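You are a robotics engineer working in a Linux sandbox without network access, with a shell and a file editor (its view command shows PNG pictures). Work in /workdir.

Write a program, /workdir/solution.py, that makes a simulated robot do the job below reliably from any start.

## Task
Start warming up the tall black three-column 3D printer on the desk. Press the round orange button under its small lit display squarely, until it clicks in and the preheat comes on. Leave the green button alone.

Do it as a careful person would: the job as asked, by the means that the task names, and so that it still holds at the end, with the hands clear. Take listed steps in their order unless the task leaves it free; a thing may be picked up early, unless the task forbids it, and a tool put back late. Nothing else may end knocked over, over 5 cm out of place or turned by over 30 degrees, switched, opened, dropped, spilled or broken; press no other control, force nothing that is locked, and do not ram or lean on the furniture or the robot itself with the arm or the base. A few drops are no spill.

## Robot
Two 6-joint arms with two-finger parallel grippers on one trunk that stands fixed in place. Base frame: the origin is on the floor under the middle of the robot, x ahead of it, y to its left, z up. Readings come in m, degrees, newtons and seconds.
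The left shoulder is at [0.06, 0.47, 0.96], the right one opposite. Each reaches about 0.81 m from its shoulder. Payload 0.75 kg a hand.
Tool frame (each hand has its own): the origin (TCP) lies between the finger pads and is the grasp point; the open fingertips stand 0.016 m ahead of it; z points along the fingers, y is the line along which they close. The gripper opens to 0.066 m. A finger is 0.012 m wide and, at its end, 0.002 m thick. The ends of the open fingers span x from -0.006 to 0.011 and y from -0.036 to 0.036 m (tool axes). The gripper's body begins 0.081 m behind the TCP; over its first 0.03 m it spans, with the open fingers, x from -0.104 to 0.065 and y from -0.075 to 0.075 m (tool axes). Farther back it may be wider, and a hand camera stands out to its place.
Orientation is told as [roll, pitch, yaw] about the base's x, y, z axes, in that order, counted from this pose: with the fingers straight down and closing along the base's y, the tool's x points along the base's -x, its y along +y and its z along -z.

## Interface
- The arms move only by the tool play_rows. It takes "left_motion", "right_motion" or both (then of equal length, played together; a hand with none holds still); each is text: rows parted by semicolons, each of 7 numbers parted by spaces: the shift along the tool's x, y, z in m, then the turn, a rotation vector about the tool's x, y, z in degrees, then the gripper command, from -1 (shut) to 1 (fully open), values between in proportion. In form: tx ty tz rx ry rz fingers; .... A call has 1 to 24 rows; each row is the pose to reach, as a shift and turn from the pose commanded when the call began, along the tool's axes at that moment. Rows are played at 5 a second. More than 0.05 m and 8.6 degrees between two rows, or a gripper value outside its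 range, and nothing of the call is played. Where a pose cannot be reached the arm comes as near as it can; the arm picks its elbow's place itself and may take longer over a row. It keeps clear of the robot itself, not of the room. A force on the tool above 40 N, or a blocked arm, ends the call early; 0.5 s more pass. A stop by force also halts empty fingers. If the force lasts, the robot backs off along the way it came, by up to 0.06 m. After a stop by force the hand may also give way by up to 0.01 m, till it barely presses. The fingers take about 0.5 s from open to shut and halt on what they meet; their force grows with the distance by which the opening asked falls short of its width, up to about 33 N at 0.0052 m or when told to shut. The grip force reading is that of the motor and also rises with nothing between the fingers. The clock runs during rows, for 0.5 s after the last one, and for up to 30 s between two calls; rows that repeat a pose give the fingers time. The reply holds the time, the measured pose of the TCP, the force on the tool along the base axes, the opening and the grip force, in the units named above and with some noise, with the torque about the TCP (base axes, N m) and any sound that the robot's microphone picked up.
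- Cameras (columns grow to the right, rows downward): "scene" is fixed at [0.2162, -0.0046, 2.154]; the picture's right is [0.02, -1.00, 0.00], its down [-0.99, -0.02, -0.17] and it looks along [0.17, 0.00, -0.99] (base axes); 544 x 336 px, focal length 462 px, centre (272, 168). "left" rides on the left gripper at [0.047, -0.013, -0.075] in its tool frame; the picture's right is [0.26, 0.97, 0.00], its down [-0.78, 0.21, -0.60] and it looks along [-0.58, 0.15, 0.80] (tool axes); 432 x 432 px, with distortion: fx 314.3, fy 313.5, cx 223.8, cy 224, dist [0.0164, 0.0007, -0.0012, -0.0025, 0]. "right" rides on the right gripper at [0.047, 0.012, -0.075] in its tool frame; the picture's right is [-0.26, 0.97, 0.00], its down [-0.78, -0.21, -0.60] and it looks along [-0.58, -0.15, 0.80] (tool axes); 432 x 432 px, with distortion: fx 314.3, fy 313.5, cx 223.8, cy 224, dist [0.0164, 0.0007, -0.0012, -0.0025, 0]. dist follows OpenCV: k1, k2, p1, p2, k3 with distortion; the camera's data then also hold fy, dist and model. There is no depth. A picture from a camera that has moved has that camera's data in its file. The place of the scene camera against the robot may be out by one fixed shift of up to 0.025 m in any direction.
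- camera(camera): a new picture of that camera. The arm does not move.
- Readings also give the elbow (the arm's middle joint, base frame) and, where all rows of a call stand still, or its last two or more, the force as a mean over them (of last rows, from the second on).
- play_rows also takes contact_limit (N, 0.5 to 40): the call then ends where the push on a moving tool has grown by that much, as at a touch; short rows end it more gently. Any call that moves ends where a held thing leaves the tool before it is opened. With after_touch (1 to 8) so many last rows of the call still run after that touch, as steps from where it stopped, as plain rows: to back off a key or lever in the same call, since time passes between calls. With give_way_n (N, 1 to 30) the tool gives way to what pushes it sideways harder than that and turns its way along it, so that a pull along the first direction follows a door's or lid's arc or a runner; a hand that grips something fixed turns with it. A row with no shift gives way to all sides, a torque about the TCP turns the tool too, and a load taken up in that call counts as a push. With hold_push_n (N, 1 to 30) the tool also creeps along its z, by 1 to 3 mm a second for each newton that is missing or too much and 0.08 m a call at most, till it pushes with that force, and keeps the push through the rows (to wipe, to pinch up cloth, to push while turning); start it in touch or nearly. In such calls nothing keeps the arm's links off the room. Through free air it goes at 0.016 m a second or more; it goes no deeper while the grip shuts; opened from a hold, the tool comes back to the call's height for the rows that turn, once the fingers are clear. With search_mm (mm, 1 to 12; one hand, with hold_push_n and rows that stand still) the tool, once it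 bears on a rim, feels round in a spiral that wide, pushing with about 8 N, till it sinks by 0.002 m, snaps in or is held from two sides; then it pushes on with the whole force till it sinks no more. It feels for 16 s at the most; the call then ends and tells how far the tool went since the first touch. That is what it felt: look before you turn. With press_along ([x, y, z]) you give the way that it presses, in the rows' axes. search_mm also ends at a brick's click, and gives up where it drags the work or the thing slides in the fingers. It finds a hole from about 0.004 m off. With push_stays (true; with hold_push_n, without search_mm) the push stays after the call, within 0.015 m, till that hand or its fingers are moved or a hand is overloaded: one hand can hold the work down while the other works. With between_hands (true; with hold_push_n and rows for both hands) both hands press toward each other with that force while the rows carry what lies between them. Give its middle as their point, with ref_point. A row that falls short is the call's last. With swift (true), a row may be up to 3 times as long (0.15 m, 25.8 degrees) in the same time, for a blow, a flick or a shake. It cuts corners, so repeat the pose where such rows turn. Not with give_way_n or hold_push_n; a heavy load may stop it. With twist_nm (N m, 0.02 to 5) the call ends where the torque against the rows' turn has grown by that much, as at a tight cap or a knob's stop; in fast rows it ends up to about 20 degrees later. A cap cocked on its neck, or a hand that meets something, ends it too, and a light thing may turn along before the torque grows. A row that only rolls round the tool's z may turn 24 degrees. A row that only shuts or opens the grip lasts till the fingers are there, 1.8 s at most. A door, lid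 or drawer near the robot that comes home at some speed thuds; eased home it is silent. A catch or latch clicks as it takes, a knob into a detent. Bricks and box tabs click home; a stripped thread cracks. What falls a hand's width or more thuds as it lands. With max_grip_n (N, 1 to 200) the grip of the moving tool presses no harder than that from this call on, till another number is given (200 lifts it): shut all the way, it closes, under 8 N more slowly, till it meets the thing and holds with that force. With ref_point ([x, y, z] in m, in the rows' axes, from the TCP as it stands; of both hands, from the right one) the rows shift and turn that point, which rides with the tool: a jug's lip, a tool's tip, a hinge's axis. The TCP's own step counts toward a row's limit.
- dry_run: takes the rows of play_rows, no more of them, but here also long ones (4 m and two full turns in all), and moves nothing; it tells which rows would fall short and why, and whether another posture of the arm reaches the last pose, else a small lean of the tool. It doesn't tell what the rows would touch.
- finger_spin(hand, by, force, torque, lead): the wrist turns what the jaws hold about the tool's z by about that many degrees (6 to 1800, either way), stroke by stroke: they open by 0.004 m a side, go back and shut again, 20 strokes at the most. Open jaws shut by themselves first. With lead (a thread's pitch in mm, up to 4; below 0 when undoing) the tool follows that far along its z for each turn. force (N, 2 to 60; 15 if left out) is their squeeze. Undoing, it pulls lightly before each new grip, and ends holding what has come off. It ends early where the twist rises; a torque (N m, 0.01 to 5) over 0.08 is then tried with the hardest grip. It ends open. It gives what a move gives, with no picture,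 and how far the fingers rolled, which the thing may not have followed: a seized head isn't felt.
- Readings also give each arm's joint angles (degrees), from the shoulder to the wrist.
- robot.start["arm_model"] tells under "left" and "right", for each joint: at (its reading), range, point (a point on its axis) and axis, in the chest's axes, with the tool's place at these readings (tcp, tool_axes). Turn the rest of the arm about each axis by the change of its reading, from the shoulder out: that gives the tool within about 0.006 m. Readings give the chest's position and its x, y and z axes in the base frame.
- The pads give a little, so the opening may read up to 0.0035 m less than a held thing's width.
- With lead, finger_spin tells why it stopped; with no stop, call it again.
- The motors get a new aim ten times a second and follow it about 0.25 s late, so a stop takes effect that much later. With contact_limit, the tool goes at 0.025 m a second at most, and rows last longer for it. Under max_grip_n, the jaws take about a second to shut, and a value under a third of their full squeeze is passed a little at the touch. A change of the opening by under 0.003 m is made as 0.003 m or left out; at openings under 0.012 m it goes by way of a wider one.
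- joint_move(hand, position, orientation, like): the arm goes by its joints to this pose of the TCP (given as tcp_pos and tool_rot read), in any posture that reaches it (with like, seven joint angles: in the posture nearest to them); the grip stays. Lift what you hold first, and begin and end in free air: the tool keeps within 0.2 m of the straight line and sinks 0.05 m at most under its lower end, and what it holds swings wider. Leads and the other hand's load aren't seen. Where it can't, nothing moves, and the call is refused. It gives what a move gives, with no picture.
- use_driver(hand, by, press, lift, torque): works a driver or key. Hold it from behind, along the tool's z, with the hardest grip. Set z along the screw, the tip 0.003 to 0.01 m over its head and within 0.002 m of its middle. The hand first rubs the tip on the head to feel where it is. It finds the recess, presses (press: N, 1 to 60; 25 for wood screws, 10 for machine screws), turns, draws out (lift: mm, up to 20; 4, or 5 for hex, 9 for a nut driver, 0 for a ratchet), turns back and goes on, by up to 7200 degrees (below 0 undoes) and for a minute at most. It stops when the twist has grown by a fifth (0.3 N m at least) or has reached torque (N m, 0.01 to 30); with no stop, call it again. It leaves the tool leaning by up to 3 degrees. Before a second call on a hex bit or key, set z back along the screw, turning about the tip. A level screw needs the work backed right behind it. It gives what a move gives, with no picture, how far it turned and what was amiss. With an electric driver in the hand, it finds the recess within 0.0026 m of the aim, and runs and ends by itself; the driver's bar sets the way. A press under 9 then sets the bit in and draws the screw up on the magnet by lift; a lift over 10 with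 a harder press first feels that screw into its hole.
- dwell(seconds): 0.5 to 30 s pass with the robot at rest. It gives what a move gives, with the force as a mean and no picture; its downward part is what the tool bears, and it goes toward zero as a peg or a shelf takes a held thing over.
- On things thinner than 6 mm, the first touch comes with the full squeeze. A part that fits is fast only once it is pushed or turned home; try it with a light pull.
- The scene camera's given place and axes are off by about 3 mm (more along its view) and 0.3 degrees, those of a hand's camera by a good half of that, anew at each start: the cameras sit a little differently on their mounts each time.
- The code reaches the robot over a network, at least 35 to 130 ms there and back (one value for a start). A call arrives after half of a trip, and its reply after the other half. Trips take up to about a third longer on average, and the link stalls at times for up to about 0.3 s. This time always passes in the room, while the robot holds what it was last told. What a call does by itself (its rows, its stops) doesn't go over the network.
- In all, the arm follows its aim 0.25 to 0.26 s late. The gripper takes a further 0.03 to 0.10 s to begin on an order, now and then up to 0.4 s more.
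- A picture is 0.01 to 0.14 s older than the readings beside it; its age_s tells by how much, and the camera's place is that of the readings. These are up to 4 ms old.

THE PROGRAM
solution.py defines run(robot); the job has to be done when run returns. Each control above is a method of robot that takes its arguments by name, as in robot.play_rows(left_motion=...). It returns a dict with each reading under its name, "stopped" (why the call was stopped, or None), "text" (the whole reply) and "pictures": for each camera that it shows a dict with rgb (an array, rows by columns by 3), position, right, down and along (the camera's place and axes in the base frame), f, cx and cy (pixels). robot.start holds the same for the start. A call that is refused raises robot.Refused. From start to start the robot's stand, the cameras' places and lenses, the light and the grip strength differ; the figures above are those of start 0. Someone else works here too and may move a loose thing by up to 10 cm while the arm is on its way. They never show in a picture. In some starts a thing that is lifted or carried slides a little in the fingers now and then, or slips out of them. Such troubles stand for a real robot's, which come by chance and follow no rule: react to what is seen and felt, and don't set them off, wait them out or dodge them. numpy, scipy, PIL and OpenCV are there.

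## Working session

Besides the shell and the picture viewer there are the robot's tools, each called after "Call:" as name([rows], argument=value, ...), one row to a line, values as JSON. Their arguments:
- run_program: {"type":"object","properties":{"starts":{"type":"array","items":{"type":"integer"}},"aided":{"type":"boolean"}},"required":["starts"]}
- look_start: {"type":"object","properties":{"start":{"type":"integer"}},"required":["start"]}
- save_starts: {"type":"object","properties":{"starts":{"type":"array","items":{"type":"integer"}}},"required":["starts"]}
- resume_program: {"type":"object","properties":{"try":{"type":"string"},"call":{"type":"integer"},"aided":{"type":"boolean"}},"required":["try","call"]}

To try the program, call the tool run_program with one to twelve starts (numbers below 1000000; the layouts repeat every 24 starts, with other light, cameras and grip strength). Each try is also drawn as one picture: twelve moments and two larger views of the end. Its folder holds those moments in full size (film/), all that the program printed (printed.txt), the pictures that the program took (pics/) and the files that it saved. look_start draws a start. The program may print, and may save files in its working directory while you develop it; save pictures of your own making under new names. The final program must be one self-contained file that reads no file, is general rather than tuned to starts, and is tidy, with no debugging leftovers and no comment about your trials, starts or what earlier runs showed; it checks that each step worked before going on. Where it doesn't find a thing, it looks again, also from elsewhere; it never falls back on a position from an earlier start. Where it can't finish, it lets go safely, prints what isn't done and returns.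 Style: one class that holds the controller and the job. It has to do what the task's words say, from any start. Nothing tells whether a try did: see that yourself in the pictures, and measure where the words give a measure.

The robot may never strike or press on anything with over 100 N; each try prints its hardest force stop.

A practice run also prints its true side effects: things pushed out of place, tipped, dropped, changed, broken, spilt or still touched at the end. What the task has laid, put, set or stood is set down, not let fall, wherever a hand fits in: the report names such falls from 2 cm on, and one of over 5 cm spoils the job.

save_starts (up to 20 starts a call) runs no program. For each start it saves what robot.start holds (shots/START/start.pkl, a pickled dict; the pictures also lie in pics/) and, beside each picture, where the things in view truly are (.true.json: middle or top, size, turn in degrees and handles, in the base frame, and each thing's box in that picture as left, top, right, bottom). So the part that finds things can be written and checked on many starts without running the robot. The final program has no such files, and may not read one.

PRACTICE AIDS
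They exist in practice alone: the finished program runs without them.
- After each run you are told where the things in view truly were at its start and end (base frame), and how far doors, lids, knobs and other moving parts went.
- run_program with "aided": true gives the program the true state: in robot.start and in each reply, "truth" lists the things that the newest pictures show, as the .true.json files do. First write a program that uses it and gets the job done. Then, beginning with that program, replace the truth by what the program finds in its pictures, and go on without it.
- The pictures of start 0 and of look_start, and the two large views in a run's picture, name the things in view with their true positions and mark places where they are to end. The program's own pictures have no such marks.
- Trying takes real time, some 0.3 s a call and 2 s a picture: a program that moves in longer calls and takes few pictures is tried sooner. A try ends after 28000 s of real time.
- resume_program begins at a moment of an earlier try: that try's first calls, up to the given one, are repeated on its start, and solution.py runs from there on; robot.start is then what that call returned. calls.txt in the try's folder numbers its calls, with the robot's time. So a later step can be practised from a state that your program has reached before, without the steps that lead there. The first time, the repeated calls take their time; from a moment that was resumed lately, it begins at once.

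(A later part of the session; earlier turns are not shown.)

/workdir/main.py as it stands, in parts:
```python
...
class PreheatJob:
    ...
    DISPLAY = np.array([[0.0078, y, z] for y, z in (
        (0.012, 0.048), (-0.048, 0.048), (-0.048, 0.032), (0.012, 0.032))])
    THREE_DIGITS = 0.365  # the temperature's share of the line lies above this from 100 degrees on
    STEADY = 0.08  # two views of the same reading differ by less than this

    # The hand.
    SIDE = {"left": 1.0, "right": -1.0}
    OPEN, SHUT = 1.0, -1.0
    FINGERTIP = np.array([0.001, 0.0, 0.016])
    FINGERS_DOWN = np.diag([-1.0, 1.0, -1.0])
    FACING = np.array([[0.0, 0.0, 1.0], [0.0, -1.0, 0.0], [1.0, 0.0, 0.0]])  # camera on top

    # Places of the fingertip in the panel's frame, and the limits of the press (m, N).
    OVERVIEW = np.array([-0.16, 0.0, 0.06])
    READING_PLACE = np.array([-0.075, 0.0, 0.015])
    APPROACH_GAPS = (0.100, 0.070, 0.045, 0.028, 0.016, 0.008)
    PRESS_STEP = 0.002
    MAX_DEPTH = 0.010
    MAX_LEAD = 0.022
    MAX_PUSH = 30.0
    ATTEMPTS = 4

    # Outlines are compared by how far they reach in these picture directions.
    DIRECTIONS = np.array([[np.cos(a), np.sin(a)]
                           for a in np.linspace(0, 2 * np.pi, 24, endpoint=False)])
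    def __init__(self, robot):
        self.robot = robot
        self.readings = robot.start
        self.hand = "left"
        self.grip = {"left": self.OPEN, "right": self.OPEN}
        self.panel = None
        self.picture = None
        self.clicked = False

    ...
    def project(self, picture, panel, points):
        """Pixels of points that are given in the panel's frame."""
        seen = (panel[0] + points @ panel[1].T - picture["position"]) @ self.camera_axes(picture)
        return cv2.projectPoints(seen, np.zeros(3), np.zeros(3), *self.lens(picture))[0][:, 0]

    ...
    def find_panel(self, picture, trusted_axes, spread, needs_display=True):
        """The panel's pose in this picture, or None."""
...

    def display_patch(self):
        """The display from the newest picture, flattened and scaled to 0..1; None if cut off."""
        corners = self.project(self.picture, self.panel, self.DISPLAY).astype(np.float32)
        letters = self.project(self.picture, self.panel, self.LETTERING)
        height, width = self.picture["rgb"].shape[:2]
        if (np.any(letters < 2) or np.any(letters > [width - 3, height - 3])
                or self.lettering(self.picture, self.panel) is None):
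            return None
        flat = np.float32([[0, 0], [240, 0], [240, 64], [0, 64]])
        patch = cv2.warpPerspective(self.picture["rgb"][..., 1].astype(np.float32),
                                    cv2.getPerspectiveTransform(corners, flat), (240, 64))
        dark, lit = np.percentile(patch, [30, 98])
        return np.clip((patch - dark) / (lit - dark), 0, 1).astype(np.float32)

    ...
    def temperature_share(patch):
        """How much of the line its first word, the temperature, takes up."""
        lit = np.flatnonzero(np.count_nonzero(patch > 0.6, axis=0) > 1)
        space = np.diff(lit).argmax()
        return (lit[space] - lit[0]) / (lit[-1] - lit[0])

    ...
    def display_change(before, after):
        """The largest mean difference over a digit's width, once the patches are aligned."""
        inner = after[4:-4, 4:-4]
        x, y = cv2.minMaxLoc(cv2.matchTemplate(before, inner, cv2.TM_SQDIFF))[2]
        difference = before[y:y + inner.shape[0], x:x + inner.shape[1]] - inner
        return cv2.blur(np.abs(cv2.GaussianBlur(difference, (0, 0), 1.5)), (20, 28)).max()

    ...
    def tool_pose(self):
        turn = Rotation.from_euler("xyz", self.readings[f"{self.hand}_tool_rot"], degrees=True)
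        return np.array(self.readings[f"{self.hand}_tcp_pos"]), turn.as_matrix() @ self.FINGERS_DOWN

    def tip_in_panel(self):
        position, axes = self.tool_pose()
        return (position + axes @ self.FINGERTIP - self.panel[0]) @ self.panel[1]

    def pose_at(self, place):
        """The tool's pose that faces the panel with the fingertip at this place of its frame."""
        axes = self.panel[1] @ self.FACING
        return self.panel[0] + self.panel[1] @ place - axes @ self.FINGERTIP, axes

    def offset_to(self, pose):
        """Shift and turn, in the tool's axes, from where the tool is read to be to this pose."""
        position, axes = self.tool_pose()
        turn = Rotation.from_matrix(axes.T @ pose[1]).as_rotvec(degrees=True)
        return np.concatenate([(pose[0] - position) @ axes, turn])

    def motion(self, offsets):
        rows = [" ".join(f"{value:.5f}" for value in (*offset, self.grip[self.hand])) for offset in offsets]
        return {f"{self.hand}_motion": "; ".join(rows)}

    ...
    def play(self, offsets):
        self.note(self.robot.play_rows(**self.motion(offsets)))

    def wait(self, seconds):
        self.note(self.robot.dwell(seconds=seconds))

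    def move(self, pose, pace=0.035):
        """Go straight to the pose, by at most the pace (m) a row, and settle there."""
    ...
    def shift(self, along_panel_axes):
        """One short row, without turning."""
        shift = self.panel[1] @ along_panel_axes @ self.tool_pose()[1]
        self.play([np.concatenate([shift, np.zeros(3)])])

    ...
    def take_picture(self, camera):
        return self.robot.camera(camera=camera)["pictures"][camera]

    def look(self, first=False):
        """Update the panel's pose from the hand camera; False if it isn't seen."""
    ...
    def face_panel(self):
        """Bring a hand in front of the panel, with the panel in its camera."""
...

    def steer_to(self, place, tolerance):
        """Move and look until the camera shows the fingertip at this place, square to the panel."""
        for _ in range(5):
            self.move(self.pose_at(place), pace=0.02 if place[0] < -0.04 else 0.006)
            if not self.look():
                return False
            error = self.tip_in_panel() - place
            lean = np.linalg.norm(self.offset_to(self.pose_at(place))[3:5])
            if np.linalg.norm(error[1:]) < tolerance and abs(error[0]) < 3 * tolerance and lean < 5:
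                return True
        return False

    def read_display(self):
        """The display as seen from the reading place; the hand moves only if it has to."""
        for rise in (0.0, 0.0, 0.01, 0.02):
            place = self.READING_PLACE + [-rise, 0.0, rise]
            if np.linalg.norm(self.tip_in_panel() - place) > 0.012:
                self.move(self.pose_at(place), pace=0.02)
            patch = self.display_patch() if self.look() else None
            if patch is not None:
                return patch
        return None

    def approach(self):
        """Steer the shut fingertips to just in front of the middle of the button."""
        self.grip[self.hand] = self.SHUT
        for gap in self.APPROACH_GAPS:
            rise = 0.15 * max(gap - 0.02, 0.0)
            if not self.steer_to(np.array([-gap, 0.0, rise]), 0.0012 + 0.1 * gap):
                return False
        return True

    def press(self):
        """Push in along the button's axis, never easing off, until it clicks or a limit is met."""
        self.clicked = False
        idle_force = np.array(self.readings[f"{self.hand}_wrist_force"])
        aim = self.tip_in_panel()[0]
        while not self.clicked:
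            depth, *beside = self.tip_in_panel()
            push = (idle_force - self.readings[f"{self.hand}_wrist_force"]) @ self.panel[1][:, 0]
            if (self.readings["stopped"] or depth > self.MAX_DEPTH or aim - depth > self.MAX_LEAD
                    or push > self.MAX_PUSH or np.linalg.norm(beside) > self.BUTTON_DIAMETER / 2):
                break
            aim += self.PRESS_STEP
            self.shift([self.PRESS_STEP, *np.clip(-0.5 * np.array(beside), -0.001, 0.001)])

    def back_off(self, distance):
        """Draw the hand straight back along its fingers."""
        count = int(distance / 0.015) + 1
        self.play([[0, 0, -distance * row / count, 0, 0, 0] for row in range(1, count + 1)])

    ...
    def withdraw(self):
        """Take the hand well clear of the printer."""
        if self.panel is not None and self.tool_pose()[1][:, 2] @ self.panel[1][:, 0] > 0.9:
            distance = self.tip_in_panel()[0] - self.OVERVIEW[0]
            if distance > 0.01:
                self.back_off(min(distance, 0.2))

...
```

```bash
cd /workdir && cat > t_jac.py <<'EOF'
import pickle,numpy as np
from scipy.spatial.transform import Rotation as R
np.set_printoptions(precision=2,suppress=True,linewidth=200)
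st=pickle.load(open('shots/0/start.pkl','rb'))
M=st['arm_model']['left']
def fk(q):
    P=np.array(M['point'],float);A=np.array(M['axis'],float);t=np.array(M['tcp']);T=np.array(M['tool_axes'])
    for i in range(7):
        if i==2: continue
        r=R.from_rotvec(A[i]*(q[i]-M['at'][i]),degrees=True)
        P[i+1:]=P[i]+r.apply(P[i+1:]-P[i]) if i<6 else P[i+1:];A[i+1:]=r.apply(A[i+1:]) if i<6 else A[i+1:]
        t=P[i]+r.apply(t-P[i]);T=r.as_matrix()@T
    idx=[0,1,3,4,5,6]
    J=np.array([np.r_[np.cross(A[i],t-P[i]),A[i]] for i in idx]).T
    return t,J
for s in range(8):
    log,c=pickle.load(open(f'runs/012_start{s}/log.pkl','rb'))
    r,p,pan=log[2]
    k=[k for k in r if 'left' in k and 'joint' in k][0]
    q=np.array(r[k]);t,J=fk(q)
    print(s,q,t+[0,0,.96],r['left_tcp_pos'])
    if s<3:
        Ji=np.linalg.inv(J)
        for i,n in enumerate('xyz'): print('  d',n,np.degrees(Ji[:,:3]@pan[1][:,i])*.01)
        print('  tip mm per deg\n',(pan[1].T@J[:3])*np.pi/180*1e3)
EOF
python3 t_jac.py
```

```text
0 [ 62.2  36.5   0.   59.6 -91.   60.  -84.4] [ 0.5  -0.    1.13] [0.5043, -0.0016, 1.1263]
  d x [-0.95  1.25 -2.14  0.4  -0.96 -1.  ]
  d y [-0.55 -2.16  3.8  -1.01 -0.51  1.9 ]
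  d z [-0.03 -0.23 -1.52  1.   -0.06 -2.02]
  tip mm per deg
 [[ -7.92   1.83  -0.11  -0.01  -0.    -0.  ]
 [ -8.06  -2.5    0.61   0.31   3.47  -0.  ]
 [ -0.28 -10.84  -6.95  -3.     0.35  -0.  ]]
1 [ 66.1  23.1   0.   81.9 -96.8  65.8 -78.4] [0.45 0.04 1.13] [0.4472, 0.0434, 1.1347]
  d x [-1.12  0.83 -1.33 -0.13 -1.13 -0.4 ]
  d y [-0.54 -1.76  2.65 -0.56 -0.41  1.04]
  d z [ 0.04 -0.37 -1.37  0.79 -0.17 -1.91]
  tip mm per deg
 [[-7.22  1.33 -0.59 -0.02 -0.04  0.  ]
 [-6.97 -3.5   0.7   0.65  3.41 -0.  ]
 [ 0.55 -9.3  -6.61 -3.11  0.72 -0.  ]]
2 [ 70.1  33.8   0.   65.2 -99.8  65.5 -78.2] [ 0.43 -0.03  1.15] [0.4328, -0.0322, 1.1475]
  d x [-1.    0.96 -1.82  0.15 -1.12 -0.75]
  d y [-0.48 -2.06  3.55 -0.78 -0.22  1.7 ]
  d z [ 0.09 -0.42 -1.19  0.75 -0.19 -1.77]
  tip mm per deg
 [[ -8.04   0.52  -0.79   0.01   0.    -0.  ]
 [ -7.35  -3.05   0.39   0.64   3.42  -0.  ]
 [  0.77 -10.51  -6.65  -3.11   0.7   -0.  ]]
3 [ 62.6  37.3   0.   59.3 -93.2  59.9 -81.6] [ 0.5  -0.01  1.13] [0.502, -0.0081, 1.1262]
4 [ 66.5  23.7   0.   81.7 -98.8  67.2 -69.6] [0.44 0.04 1.14] [0.4446, 0.0413, 1.1372]
5 [ 65.6  32.1   0.   67.2 -89.5  68.3 -79.9] [0.47 0.02 1.12] [0.468, 0.0197, 1.1206]
6 [ 63.9  37.2   0.   59.2 -96.2  61.1 -85.4] [ 0.49 -0.01  1.14] [0.4908, -0.0151, 1.1373]
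7 [ 64.1  21.9   0.   83.2 -93.3  64.7 -72.6] [0.46 0.06 1.13] [0.459, 0.0613, 1.1258]
```

```bash
cd /workdir && cp main.py main_old1.py && python3 - <<'EOF'
s=open('main.py').read()
s=s.replace('''    FINGERTIP = np.array([0.001, 0.0, 0.016])
''','''    FINGERTIP = np.array([0.003, 0.0, 0.016])  # the middle of the shut fingers' end
    TO_TOP_EDGE = np.array([0.006, 0.0, 0.0])
''')
s=s.replace('''    APPROACH_GAPS = (0.100, 0.070, 0.045, 0.028, 0.016, 0.008)
''','''    APPROACH_GAPS = (0.125, 0.090, 0.062, 0.042, 0.027, 0.016, 0.007)
    ON_AXIS_GAP = 0.016
''')
s=s.replace('''        self.panel = None
        self.picture = None
''','''        self.fingertip = {"left": self.FINGERTIP, "right": self.FINGERTIP}
        self.panel = None
        self.picture = None
''')
s=s.replace("(position + axes @ self.FINGERTIP - self.panel[0])","(position + axes @ self.fingertip[self.hand] - self.panel[0])")
s=s.replace("self.panel[1] @ place - axes @ self.FINGERTIP, axes","self.panel[1] @ place - axes @ self.fingertip[self.hand], axes")
s=s.replace('''    def display_patch(self):''','''    def sight_fingertip(self):
        """Correct for the camera's mount where the shut fingers' top edge shows against the button."""
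        red = cv2.GaussianBlur(self.picture["rgb"][..., 0].astype(np.float32), (0, 0), 0.8)
        rim = cv2.convexHull(self.project(self.picture, self.panel, self.ORANGE).astype(np.float32))
        disc = cv2.fillConvexPoly(np.zeros(red.shape, np.uint8), np.round(rim).astype(np.int32), 1)
        inside = cv2.distanceTransform(disc, cv2.DIST_L2, 3)
        if inside.max() < 8:
            return
        finger = (inside > 3) & (red < 0.45 * np.percentile(red[inside > 3], 95))
        pixels = np.argwhere(finger)[:, ::-1]
        if len(pixels) < 20:
            return
        tool = self.tool_pose()
        edge = self.FINGERTIP + self.TO_TOP_EDGE
        start, end = self.project(self.picture, tool, edge + [[0, -0.001, 0], [0, 0.001, 0]])
        heights = pixels @ [end[1] - start[1], start[0] - end[0]] / np.linalg.norm(end - start)
        top = pixels[heights > heights.max() - 2]
        if inside[top[:, 1], top[:, 0]].min() < 4.5:
            return
        ray = self.ray(self.picture, top.mean(axis=0)) @ tool[1]
        to_edge = edge - (self.picture["position"] - tool[0]) @ tool[1]
        offset = ray * (ray @ to_edge) / (ray @ ray) - to_edge
        if np.linalg.norm(offset) < 0.008:
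            self.fingertip[self.hand] = self.FINGERTIP + offset

    def display_patch(self):''')
a=s.index("    def steer_to(");b=s.index("    def read_display(")
s=s[:a]+s[b:]
a=s.index("    def approach(");b=s.index("    def press(")
s=s[:a]+'''    def on_approach(self, gap):
        """The way in slants along the camera's line of sight, and ends along the button's axis."""
        slant = max(gap - self.ON_AXIS_GAP, 0.0)
        return np.array([-gap, 0.2 * slant * self.SIDE[self.hand], 0.4 * slant])

    def approach(self):
        """Steer the shut fingertips to just in front of the middle of the button."""
        self.grip[self.hand] = self.SHUT
        for gap in self.APPROACH_GAPS:
            if gap > 0.05:
                self.move(self.pose_at(self.on_approach(gap)), pace=0.02)
            else:
                self.shift(self.on_approach(gap) - self.tip_in_panel())
            if not self.look():
                return False
            if gap < 0.07:
                self.sight_fingertip()
        return True

'''+s[b:]
s=s.replace('''        """One short row, without turning."""
        shift = self.panel[1] @ along_panel_axes @ self.tool_pose()[1]
        self.play([np.concatenate([shift, np.zeros(3)])])''','''        """A short move without turning, and a row to settle."""
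        offset = np.concatenate([self.panel[1] @ along_panel_axes @ self.tool_pose()[1], np.zeros(3)])
        self.play([offset / 2, offset, offset])''')
open('main.py','w').write(s)
EOF
cat > t_tip2.py <<'EOF'
import pickle,numpy as np,cv2,sys
import main
np.set_printoptions(precision=1,suppress=True)
class Rb: start={}
for s in range(8):
    log,c=pickle.load(open(f'runs/012_start{s}/log.pkl','rb'))
    out=[]
    for r,p,pan in log[1:3]:
        J=main.PreheatJob(Rb());J.readings=r;J.panel=pan;J.picture=p
        J.sight_fingertip();out.append((J.fingertip['left']-J.FINGERTIP)*1e3)
    print(s,*out,np.array(c)*1e3)
EOF
python3 t_tip2.py
```

```text
0 [-1.5  0.5 -0.7] [-2.2  0.3 -1. ] []
1 [1.1 0.6 0.4] [1.1 0.6 0.4] [1.]
2 [ 0.6 -1.8  0.5] [ 0.8 -1.6  0.5] [-2.7]
3 [-2.2  0.8 -1.1] [-2.1  0.3 -1. ] [-1.9]
4 [-0.4  0.4 -0.2] [-0.3  0.2 -0.2] []
5 [ 0.1  1.  -0.1] [ 0.   1.  -0.1] [1.]
6 [-1.9 -1.6 -0.6] [-2.7 -1.4 -1. ] [2.2]
7 [ 0.2  1.4 -0.1] [0. 0. 0.] [2.7]
```

```bash
cd /workdir && python3 - <<'EOF'
s=open('main.py').read()
a=s.index("    def press(");b=s.index("    def back_off(")
s=s[:a]+'''    def press(self):
        """One unbroken stroke along the fingers, until the button bears the whole push."""
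        self.clicked = False
        self.note(self.robot.play_rows(hold_push_n=10.0, **self.motion([np.zeros(6)] * 10)))

'''+s[b:]
open('main.py','w').write(s)
EOF
cat > dbg.py <<'EOF'

# ---- debug wrapper (practice only)
import pickle
np.set_printoptions(precision=1,suppress=True,linewidth=200)
LOG=open('log.txt','w')
def P(*a): print(*a,file=LOG,flush=True)
class Dbg(PreheatJob):
    patches=[]
    def note(self,r):
        super().note(r)
        now=[round(t['now']*1e3,1) for t in r.get('truth',[]) if 'delta' in t['name'] and 'button' in t['name']]
        P(' t',r['time_s'],'tip',None if self.panel is None else self.tip_in_panel()*1e3,'F',r[self.hand+'_wrist_force'],now,r['stopped'] or '',r.get('heard',''),'SHORT' if 'out of reach' in r['text'] else '')
    def look(self,first=False):
        ok=super().look(first)
        P('   look',ok,'tip',self.tip_in_panel()*1e3,'panel',self.panel[0]*1e3,Rotation.from_matrix(self.panel[1]).as_rotvec(degrees=True),'lean',self.offset_to(self.pose_at(np.zeros(3)))[3:],round(self.misfit,2))
        return ok
    def sight_fingertip(self):
        super().sight_fingertip();P('   fingertip',(self.fingertip[self.hand]-self.FINGERTIP)*1e3,'tip',self.tip_in_panel()*1e3)
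    def press(self,*a):
        pickle.dump((self.panel,self.fingertip,self.hand),open('state.pkl','wb'))
        P('PRESS')
        super().press(*a)
        P(self.readings['text'][:400])
        p=self.take_picture(self.hand);pan=self.find_panel(p,self.panel[1],(.7,.7,.7),False)
        if pan is not None:
            keep=self.panel;self.panel=pan;P('   CONTACT tip',self.tip_in_panel()*1e3,round(self.misfit,2));self.panel=keep
    def read_display(self):
        p=super().read_display()
        if p is not None:
            P('   display share %.3f'%self.temperature_share(p),'change %.3f'%self.display_change(self.patches[-1],p) if self.patches else '')
            self.patches.append(p);cv2.imwrite('display.png',(np.vstack(self.patches)*255).astype(np.uint8))
        return p
def run(robot):
    Dbg(robot).run()
EOF
cat main.py dbg.py > solution.py; python3 -c "import ast;ast.parse(open('solution.py').read())"
```

```text
(no output)
```

Call:
run_program(starts=[0,1,2], aided=true)

```text
start 0: the program ran to its end; ended at 41 s after 32 calls; force stops 1, the hardest at 40 N; side effects: none; picture: runs/013_start0/film.png
truly, at the start (base frame, m): delta printer preheat button middle [0.531, -0.002, 1.132], slid to -0.0 (shut 0.0, open 0.003); bed printer print head middle [0.622, -0.602, 0.957], slid to 0.0 (shut 0.0, open 0.22); portable monitor middle [0.493, -0.274, 0.817], turned -119.0 degrees
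truly, at the end (base frame, m): delta printer preheat button middle [0.531, -0.003, 1.132], slid to -0.0 (shut 0.0, open 0.003); delta printer print button middle [0.531, -0.039, 1.132], slid to -0.0 (shut 0.0, open 0.003); delta printer middle [0.709, 0.11, 1.166], turned -180.0 degrees; delta printer print head middle [0.676, 0.117, 1.236], slid to 0.0002 (shut 0.0, open 0.297); bed printer print head middle [0.622, -0.602, 0.957], slid to 0.0 (shut 0.0, open 0.22); portable monitor middle [0.493, -0.274, 0.817], turned -119.0 degrees
truly, parts that move: delta printer preheat button slides from 0 (shut) to 3 (open) mm: -0 at the start, -0 to 2.1 on the way, -0 at the end; bed printer print head slides from 0 (shut) to 220 (open) mm: 0 at the start, 0 to 0 on the way, 0 at the end; delta printer print button slides from 0 (shut) to 3 (open) mm: -0 at the start, -0 to -0 on the way, -0 at the end; delta printer print head slides from 0 (shut) to 297 (open) mm: 0.1 at the start, 0.1 to 0.2 on the way, 0.2 at the end; delta printer power switch turns from -24 (shut) to 24 (open) degrees: 24 at the start, 24 to 24 on the way, 24 at the end
Done: the button clicked and the display shows the printer hot.

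start 1: the program ran to its end; ended at 50 s after 41 calls; force stops 0; side effects: none; picture: runs/013_start1/film.png
truly, at the start (base frame, m): delta printer preheat button middle [0.481, 0.048, 1.132], slid to -0.0 (shut 0.0, open 0.003); bed printer print head middle [0.572, -0.552, 0.957], slid to 0.0 (shut 0.0, open 0.22); bed printer gantry middle [0.604, -0.635, 0.965], slid to 0.0 (shut 0.0, open 0.1); bed printer left levelling wheel middle [0.432, -0.59, 0.774], turned to 120.0 degrees (shut 0.0, open 240.0); bed printer power switch middle [0.448, -0.495, 0.742], turned to -24.0 degrees (shut -24.0, open 24.0); delta printer middle [0.659, 0.16, 1.166], turned -180.0 degrees
truly, at the end (base frame, m): delta printer preheat button middle [0.481, 0.047, 1.132], slid to -0.0 (shut 0.0, open 0.003); delta printer print button middle [0.481, 0.011, 1.132], slid to -0.0 (shut 0.0, open 0.003); delta printer middle [0.659, 0.16, 1.166], turned -180.0 degrees; bed printer print head middle [0.572, -0.552, 0.957], slid to 0.0 (shut 0.0, open 0.22); delta printer print head middle [0.626, 0.167, 1.236], slid to 0.0002 (shut 0.0, open 0.297); bed printer gantry middle [0.604, -0.635, 0.965], slid to 0.0 (shut 0.0, open 0.1); bed printer left levelling wheel middle [0.432, -0.59, 0.774], turned to 120.0 degrees (shut 0.0, open 240.0); bed printer power switch middle [0.448, -0.495, 0.742], turned to -24.0 degrees (shut -24.0, open 24.0)
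truly, parts that move: delta printer preheat button slides from 0 (shut) to 3 (open) mm: -0 at the start, -0 to 3 on the way, -0 at the end; bed printer print head slides from 0 (shut) to 220 (open) mm: 0 at the start, 0 to 0 on the way, 0 at the end; bed printer gantry slides from 0 (shut) to 100 (open) mm: 0 at the start, 0 to 0 on the way, 0 at the end; bed printer left levelling wheel turns from 0 (shut) to 240 (open) degrees: 120 at the start, 120 to 120 on the way, 120 at the end; bed printer power switch turns from -24 (shut) to 24 (open) degrees: -24 at the start, -24 to -24 on the way, -24 at the end; delta printer print button slides from 0 (shut) to 3 (open) mm: -0 at the start, -0 to -0 on the way, -0 at the end; delta printer print head slides from 0 (shut) to 297 (open) mm: 0.1 at the start, 0.1 to 0.2 on the way, 0.2 at the end
The fingertip could not be lined up with the button.
Done: the button clicked and the display shows the printer hot.

start 2: the program ran to its end; ended at 55 s after 52 calls; force stops 1, the hardest at 40 N; side effects: none; picture: runs/013_start2/film.png
truly, at the start (base frame, m): delta printer preheat button middle [0.481, -0.002, 1.132], slid to -0.0 (shut 0.0, open 0.003); bed printer print head middle [0.572, -0.602, 0.957], slid to 0.0 (shut 0.0, open 0.22); bed printer gantry middle [0.604, -0.685, 0.965], slid to 0.0 (shut 0.0, open 0.1); portable monitor middle [0.443, -0.274, 0.817], turned -119.0 degrees; bed printer left levelling wheel middle [0.432, -0.64, 0.774], turned to 120.0 degrees (shut 0.0, open 240.0); bed printer power switch middle [0.448, -0.545, 0.742], turned to -24.0 degrees (shut -24.0, open 24.0)
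truly, at the end (base frame, m): delta printer preheat button middle [0.481, -0.003, 1.132], slid to -0.0 (shut 0.0, open 0.003); delta printer print button middle [0.481, -0.039, 1.132], slid to -0.0 (shut 0.0, open 0.003); delta printer middle [0.659, 0.11, 1.166], turned -180.0 degrees; delta printer print head middle [0.626, 0.117, 1.236], slid to 0.0002 (shut 0.0, open 0.297); bed printer print head middle [0.572, -0.602, 0.957], slid to 0.0 (shut 0.0, open 0.22); bed printer gantry middle [0.604, -0.685, 0.965], slid to 0.0 (shut 0.0, open 0.1); portable monitor middle [0.443, -0.274, 0.817], turned -119.0 degrees; bed printer left levelling wheel middle [0.432, -0.64, 0.774], turned to 120.0 degrees (shut 0.0, open 240.0); delta printer power switch middle [0.49, 0.163, 0.755], turned to 24.0 degrees (shut -24.0, open 24.0); bed printer power switch middle [0.448, -0.545, 0.742], turned to -24.0 degrees (shut -24.0, open 24.0)
truly, parts that move: delta printer preheat button slides from 0 (shut) to 3 (open) mm: -0 at the start, -0 to 2.3 on the way, -0 at the end; bed printer print head slides from 0 (shut) to 220 (open) mm: 0 at the start, 0 to 0 on the way, 0 at the end; bed printer gantry slides from 0 (shut) to 100 (open) mm: 0 at the start, 0 to 0 on the way, 0 at the end; bed printer left levelling wheel turns from 0 (shut) to 240 (open) degrees: 120 at the start, 120 to 120 on the way, 120 at the end; bed printer power switch turns from -24 (shut) to 24 (open) degrees: -24 at the start, -24 to -24 on the way, -24 at the end; delta printer print button slides from 0 (shut) to 3 (open) mm: -0 at the start, -0 to -0 on the way, -0 at the end; delta printer print head slides from 0 (shut) to 297 (open) mm: 0.1 at the start, 0.1 to 0.2 on the way, 0.2 at the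 end; delta printer power switch turns from -24 (shut) to 24 (open) degrees: 24 at the start, 24 to 24 on the way, 24 at the end
The fingertip could not be lined up with the button.
The fingertip could not be lined up with the button.
Done: the button clicked and the display shows the printer hot.
```

```bash
cd /workdir && cat runs/013_start0/log.txt | cut -c1-220; echo; grep -n -A12 PRESS runs/013_start1/log.txt | cut -c1-250;  grep -n -B8 -A8 PRESS runs/013_start2/log.txt | cut -c1-250; head -12 runs/013_start2/log.txt; ls runs/013_start2/pics
```

```text
 t 4.6 tip [-160.1    3.6   52.2] F [-5.1, 18.6, -4.3] [-0.0, -0.0]   
 t 8.0 tip [-160.    -2.9   56. ] F [-0.3, 0.7, 0.7] [-0.0, -0.0]   
   look True tip [-145.9   -7.3   39.8] panel [ 524.9   -4.6 1123.1] [0.9 3.7 0.2] lean [ 1.3 -3.5  1.2] 0.14
 t 9.5 tip [-124.5   13.9   32.6] F [4.7, -21.4, 1.7] [-0.0, -0.0]   
   look True tip [-124.6   12.5   33.3] panel [ 525.1   -4.3 1123.1] [ 0.6  3.4 -0.2] lean [-0.5  0.1 -1.2] 0.14
 t 11.0 tip [-91.3  21.6  37.1] F [-5.0, 12.1, -4.7] [-0.0, -0.0]   
   look True tip [-91.6  19.8  36.3] panel [ 525.4   -3.5 1124.2] [ 0.6  3.2 -0.8] lean [-0.6  0.5  0.4] 0.18
 t 12.4 tip [-63.   10.8  25.6] F [-6.6, 11.1, 0.1] [-0.0, -0.0]   
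   look True tip [-63.3   9.6  25.1] panel [ 525.9   -2.9 1125.2] [ 0.3  2.7 -1.3] lean [-0.2  0.2  0.9] 0.18
   fingertip [-1.5  0.2 -0.7] tip [-64.    9.4  23.6]
 t 13.9 tip [-41.8   5.2   9.5] F [-9.0, 17.4, -3.3] [-0.0, -0.0]   
   look True tip [-42.1   4.6   9.3] panel [ 526.4   -2.3 1125.9] [ 0.2  2.  -1.3] lean [-0.4  1.3  0.3] 0.16
   fingertip [-1.6  0.4 -0.8] tip [-42.2   4.3   9.2]
 t 15.4 tip [-27.1   2.1   5. ] F [-9.8, 19.4, -3.4] [-0.0, -0.0]   
   look True tip [-27.5   1.7   4.6] panel [ 526.9   -2.  1126.4] [ 0.1  1.9 -1.5] lean [-0.5  1.2  0.3] 0.14
   fingertip [-1.5  0.3 -0.7] tip [-27.5   1.8   4.7]
 t 16.9 tip [-16.3  -0.1  -0.2] F [-11.6, 20.6, -3.8] [-0.0, -0.0]   
   look True tip [-16.3   0.1  -0.7] panel [ 526.9   -2.2 1126.9] [ 0.   1.9 -1.4] lean [-0.4  1.2  0.3] 0.14
   fingertip [-1.6  0.7 -0.8] tip [-16.3  -0.3  -0.8]
 t 18.3 tip [-6.3  0.   0.1] F [-12.5, 19.5, -3.5] [-0.0, -0.0]   
   look True tip [-6.7 -0.1 -0.2] panel [ 527.3   -2.1 1127.1] [-0.2  2.1 -2.1] lean [-1.1  1.   0.1] 0.14
   fingertip [-1.9  0.4 -0.9] tip [-6.8  0.2 -0.5]
PRESS
 t 20.4 tip [ 1.4 -4.6  0.1] F [7.0, -12.0, 4.0] [2.1, -0.0] stopped in row 6 (left hand): the force on the tool passed its limit at 40 N (the readings are from after the stop); the commanded pose is now the measured one
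time_s: 20.4
left_tcp_pos: [0.5134, -0.006, 1.127]
left_tool_rot: [18.1, 86.4, -163.1]
left_wrist_force: [7.0, -12.0, 4.0]
left_mean force: [-16.28, 22.1, -4.1]
left_torque: [-0.03, 0.08, -0.05]
left_finger_gap: 0.0
left_grasp_force: 0.9
left_joint angles: [61.7, 39.3, 0.0, 53.7, -87.8, 60.4, -87.4]
left_elbow: [0.1721, 0.2621, 1.154]
right_tcp_pos: [0.3002, -0.4705, 1.1582]
right_tool_rot: [0.0, 
   CONTACT tip [-0.4 -3.8 -0.8] 0.53
 t 22.1 tip [-38.5  -7.2 -13. ] F [11.6, -23.4, 0.8] [-0.0, -0.0]   
 t 23.5 tip [-76.1   0.   16.9] F [9.6, -21.0, 1.5] [-0.0, -0.0]   
   look True tip [-75.6   3.1  19.1] panel [ 526.7   -3.8 1124.9] [ 0.3  2.2 -1.2] lean [ 0.9 -0.3  0.4] 0.16
   display share 0.321 
 t 27.4 tip [-76.1   3.5  19.6] F [7.6, -16.6, 0.1] [-0.0, -0.0]   
   look True tip [-75.8   4.2  20.1] panel [ 526.5   -3.9 1124.9] [ 0.4  1.8 -0.8] lean [1.2 0.1 0.4] 0.15
   display share 0.375 change 0.405
 t 31.2 tip [-76.4   4.3  20.6] F [6.0, -14.1, -1.0] [-0.0, -0.0]   
   look True tip [-76.1   4.5  21. ] panel [ 526.3   -4.  1124.8] [ 0.5  1.5 -0.8] lean [1.3 0.3 0.6] 0.17
   display share 0.375 change 0.165
 t 35.0 tip [-76.4   4.9  22. ] F [5.3, -11.3, -0.7] [-0.0, -0.0]   
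   look True tip [-76.4   4.2  21.7] panel [ 526.2   -3.7 1124.9] [ 0.3  1.6 -0.9] lean [1.1 0.2 0.4] 0.18
   display share 0.378 change 0.174
 t 38.9 tip [-76.7   4.7  22.5] F [3.9, -9.8, -1.5] [-0.0, -0.0]   
   look True tip [-77.1   4.9  22.5] panel [ 526.5   -3.9 1124.8] [ 0.3  1.8 -0.9] lean [1.2 0.  0.5] 0.18
   display share 0.383 change 0.035
 t 40.9 tip [-159.5    5.1   22.5] F [5.7, -19.0, 0.7] [-0.0, -0.0]   

30:PRESS
31- t 28.8 tip [ 5.1 -1.5 -1.2] F [-17.3, 19.5, -4.1] [3.0, -0.0]  click 
32-time_s: 28.8
33-left_tcp_pos: [0.4621, 0.041, 1.1297]
34-left_tool_rot: [-78.0, 86.0, 100.7]
35-left_wrist_force: [-17.3, 19.5, -4.1]
36-left_mean force: [-15.15, 17.82, -2.44]
37-left_torque: [-0.03, -0.17, -0.11]
38-left_finger_gap: 0.0
39-left_grasp_force: 25.7
40-left_joint angles: [64.5, 24.8, 0.0, 79.7, -96.3, 63.9, -78.2]
41-left_elbow: [0.137, 0.308, 1.207]
42-right_tcp_pos: [0.3005, -0.4698, 1.1587]
29-   look True tip [-24.9   0.9   6.9] panel [ 455.7  -34.6 1153.7] [ 0.1 -5.5 -5.7] lean [-1.   0.9  0.5] 0.13
30-   fingertip [ 0.7 -2.   0.5] tip [-24.9   0.8   7. ]
31- t 28.1 tip [-15.8   0.6  -0.5] F [-8.4, 20.7, -1.7] [-0.0, -0.0]   
32-   look True tip [-15.4   0.6   0.7] panel [ 455.5  -34.7 1152.3] [ 0.1 -5.4 -5.8] lean [-1.1  0.8  0.3] 0.17
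33-   fingertip [ 0.7 -1.9  0.5] tip [-15.4   0.6   0.7]
34- t 29.5 tip [-8.6  1.   0.3] F [-9.3, 21.7, -3.1] [-0.0, -0.0]   
35-   look True tip [-8.6  0.2  1.2] panel [ 455.7  -33.8 1151.4] [ 0.3 -5.3 -6. ] lean [-1.3  0.6  0.8] 0.16
36-   fingertip [ 0.8 -1.9  0.5] tip [-8.6  0.2  1.3]
37:PRESS
38- t 31.3 tip [ 0.8 -3.3  1.8] F [3.7, -11.4, 3.6] [2.3, -0.0] stopped in row 6 (left hand): the force on the tool passed its limit at 40 N (the readings are from after the stop); the commanded pose is now the measured one click 
39-time_s: 31.3
40-left_tcp_pos: [0.4397, -0.0378, 1.1482]
41-left_tool_rot: [167.7, 85.4, -17.2]
42-left_wrist_force: [3.7, -11.4, 3.6]
43-left_mean force: [-12.38, 24.68, -3.87]
44-left_torque: [0.03, 0.24, -0.29]
45-left_finger_gap: 0.0
 t 4.5 tip [-158.6    2.2   52.7] F [-1.9, 20.7, -4.6] [-0.0, -0.0]   
 t 7.9 tip [-161.5   -3.1   57.4] F [0.4, -12.0, 5.3] [-0.0, -0.0]   
   look True tip [-145.4   22.9   30.5] panel [ 458.   -38.4 1171.3] [-1.3 -5.4 -3.4] lean [-3.1  4.8 -1.2] 0.12
 t 9.8 tip [-129.3   15.7   29.1] F [0.3, -22.3, 2.0] [-0.0, -0.0]   
   look True tip [-127.4   16.9   31.9] panel [ 456.1  -40.1 1167.3] [-0.9 -5.  -3.6] lean [ 0.   0.3 -1.4] 0.17
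 t 11.1 tip [-90.   23.5  46.5] F [-5.1, 19.9, -5.3] [-0.0, -0.0]   
   look False tip [-90.   23.5  46.5] panel [ 456.1  -40.1 1167.3] [-0.9 -5.  -3.6] lean [-0.2 -0.5  1.4] 0.9
 t 12.8 tip [-156.8   15.2   32.8] F [2.5, -23.5, 1.0] [-0.0, -0.0]   
 t 13.9 tip [-164.3   -0.7   56.2] F [0.1, 1.4, -8.7] [-0.0, -0.0]   
   look True tip [-148.6   23.6   24.8] panel [ 458.2  -38.4 1171.3] [-1.3 -4.3 -3.8] lean [-3.1  4.4 -1.3] 0.12
 t 15.4 tip [-123.3   21.9   46.1] F [1.7, -21.1, 1.5] [-0.0, -0.0]   
   look True tip [-124.7   21.    49.5] panel [ 459.8  -38.3 1167.8] [-0.7 -4.3 -4.3] lean [-1.1  0.3  1. ] 0.16
000_left.json
000_left.png
000_right.json
000_right.png
000_scene.json
000_scene.png
001_scene.json
001_scene.png
005_left.json
005_left.png
007_left.json
007_left.png
009_left.json
009_left.png
010_left.json
010_left.png
012_scene.json
012_scene.png
014_left.json
014_left.png
016_left.json
016_left.png
018_left.json
018_left.png
019_left.json
019_left.png
022_scene.json
022_scene.png
024_left.json
024_left.png
026_left.json
026_left.png
028_left.json
028_left.png
031_left.json
031_left.png
033_left.json
033_left.png
035_left.json
035_left.png
037_left.json
037_left.png
040_left.json
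040_left.png
042_left.json
042_left.png
045_left.json
045_left.png
048_left.json
048_left.png
050_left.json
050_left.png
053_left.json
053_left.png
055_left.json
055_left.png
058_left.json
058_left.png
```

```bash
cd /workdir && python3 - <<'EOF'
import cv2,numpy as np
fs=['013_start2/pics/005','013_start2/pics/007','013_start2/pics/009','013_start2/pics/033','013_start0/pics/000','013_start1/pics/000','013_start2/pics/000','013_start2/pics/037']
im=[cv2.imread(f'runs/{f}_left.png') for f in fs]
cv2.imwrite('pics/s.png',np.vstack([np.hstack(im[:4]),np.hstack(im[4:])]))
EOF
```

```text
(no output)
```

View /workdir/pics/s.png

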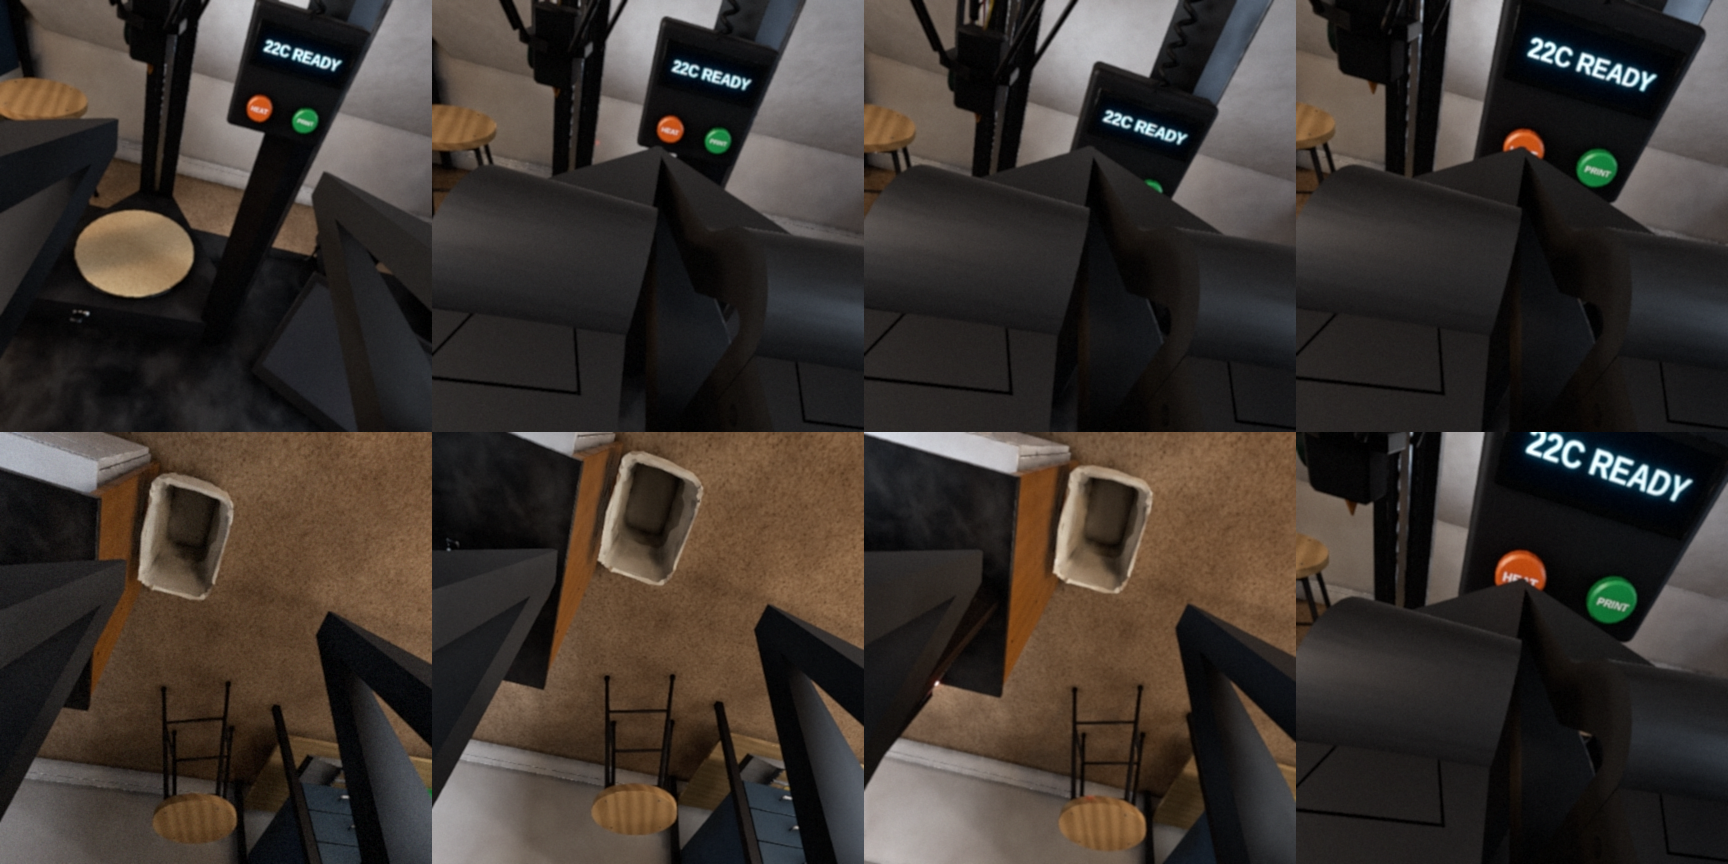

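```bash
cd /workdir && python3 - <<'EOF'
s=open('main.py').read()
s=s.replace('''        """The way in slants along the camera's line of sight, and ends along the button's axis."""
        slant = max(gap - self.ON_AXIS_GAP, 0.0)
        return np.array([-gap, 0.2 * slant * self.SIDE[self.hand], 0.4 * slant])''','''        """The way in slants down and away from the shoulder, and ends along the button's axis."""
        aside = 0.2 * max(gap - self.ON_AXIS_GAP, 0.0)
        return np.array([-gap, aside * self.SIDE[self.hand], aside])''')
s=s.replace("            if gap < 0.07:\n","            if gap < 0.03:\n")
open('main.py','w').write(s)
EOF
cat > exp1.py <<'EOF'
def run(robot):
    J=Dbg(robot);J.face_panel()
    J.APPROACH_GAPS=(0.090, 0.062, 0.042, 0.027, 0.016, 0.007)
    state=False;res=[]
    for v in ['A5','C5','B5','A6','C4','A4']:
        if not J.approach(): print('approach failed');J.withdraw();continue
        tip=J.tip_in_panel();J.clicked=False;F0=np.array(J.readings['left_wrist_force'])
        n=float(v[1:]);P('PRESS',v)
        if v[0]=='A':
            d=n/1e3-tip[0];o=np.r_[J.panel[1][:,0]@J.tool_pose()[1]*d,0,0,0];J.play([o])
        elif v[0]=='C':
            J.note(robot.play_rows(hold_push_n=n,**J.motion([np.zeros(6)]*12)))
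        else:
            rows=[[0,0,.003*i,0,0,0] for i in range(1,7)]+[[0,0,.018-.012*i,0,0,0] for i in (1,2)]
            J.note(robot.play_rows(contact_limit=n,after_touch=2,**J.motion(rows)))
        r=J.readings;now=[round(t['now']*1e3,1) for t in r['truth'] if 'preheat' in t['name']]
        F=np.array(r['left_wrist_force']);end=J.tip_in_panel()
        J.back_off(.045);J.wait(30.);p=J.read_display();sh=J.temperature_share(p);new=sh>.35
        print(v,'from',tip*1e3,'to',end*1e3,now,'|F| %.0f->%.0f'%(np.linalg.norm(F0),np.linalg.norm(F)),(r['stopped'] or '')[30:62],'click' if J.clicked else 'NOCLICK','%.3f'%sh,'ok' if new!=state else 'NOT TOGGLED')
        state=new
        J.back_off(.045)
EOF
cat main.py dbg.py exp1.py > solution.py
```

```text
(no output)
```

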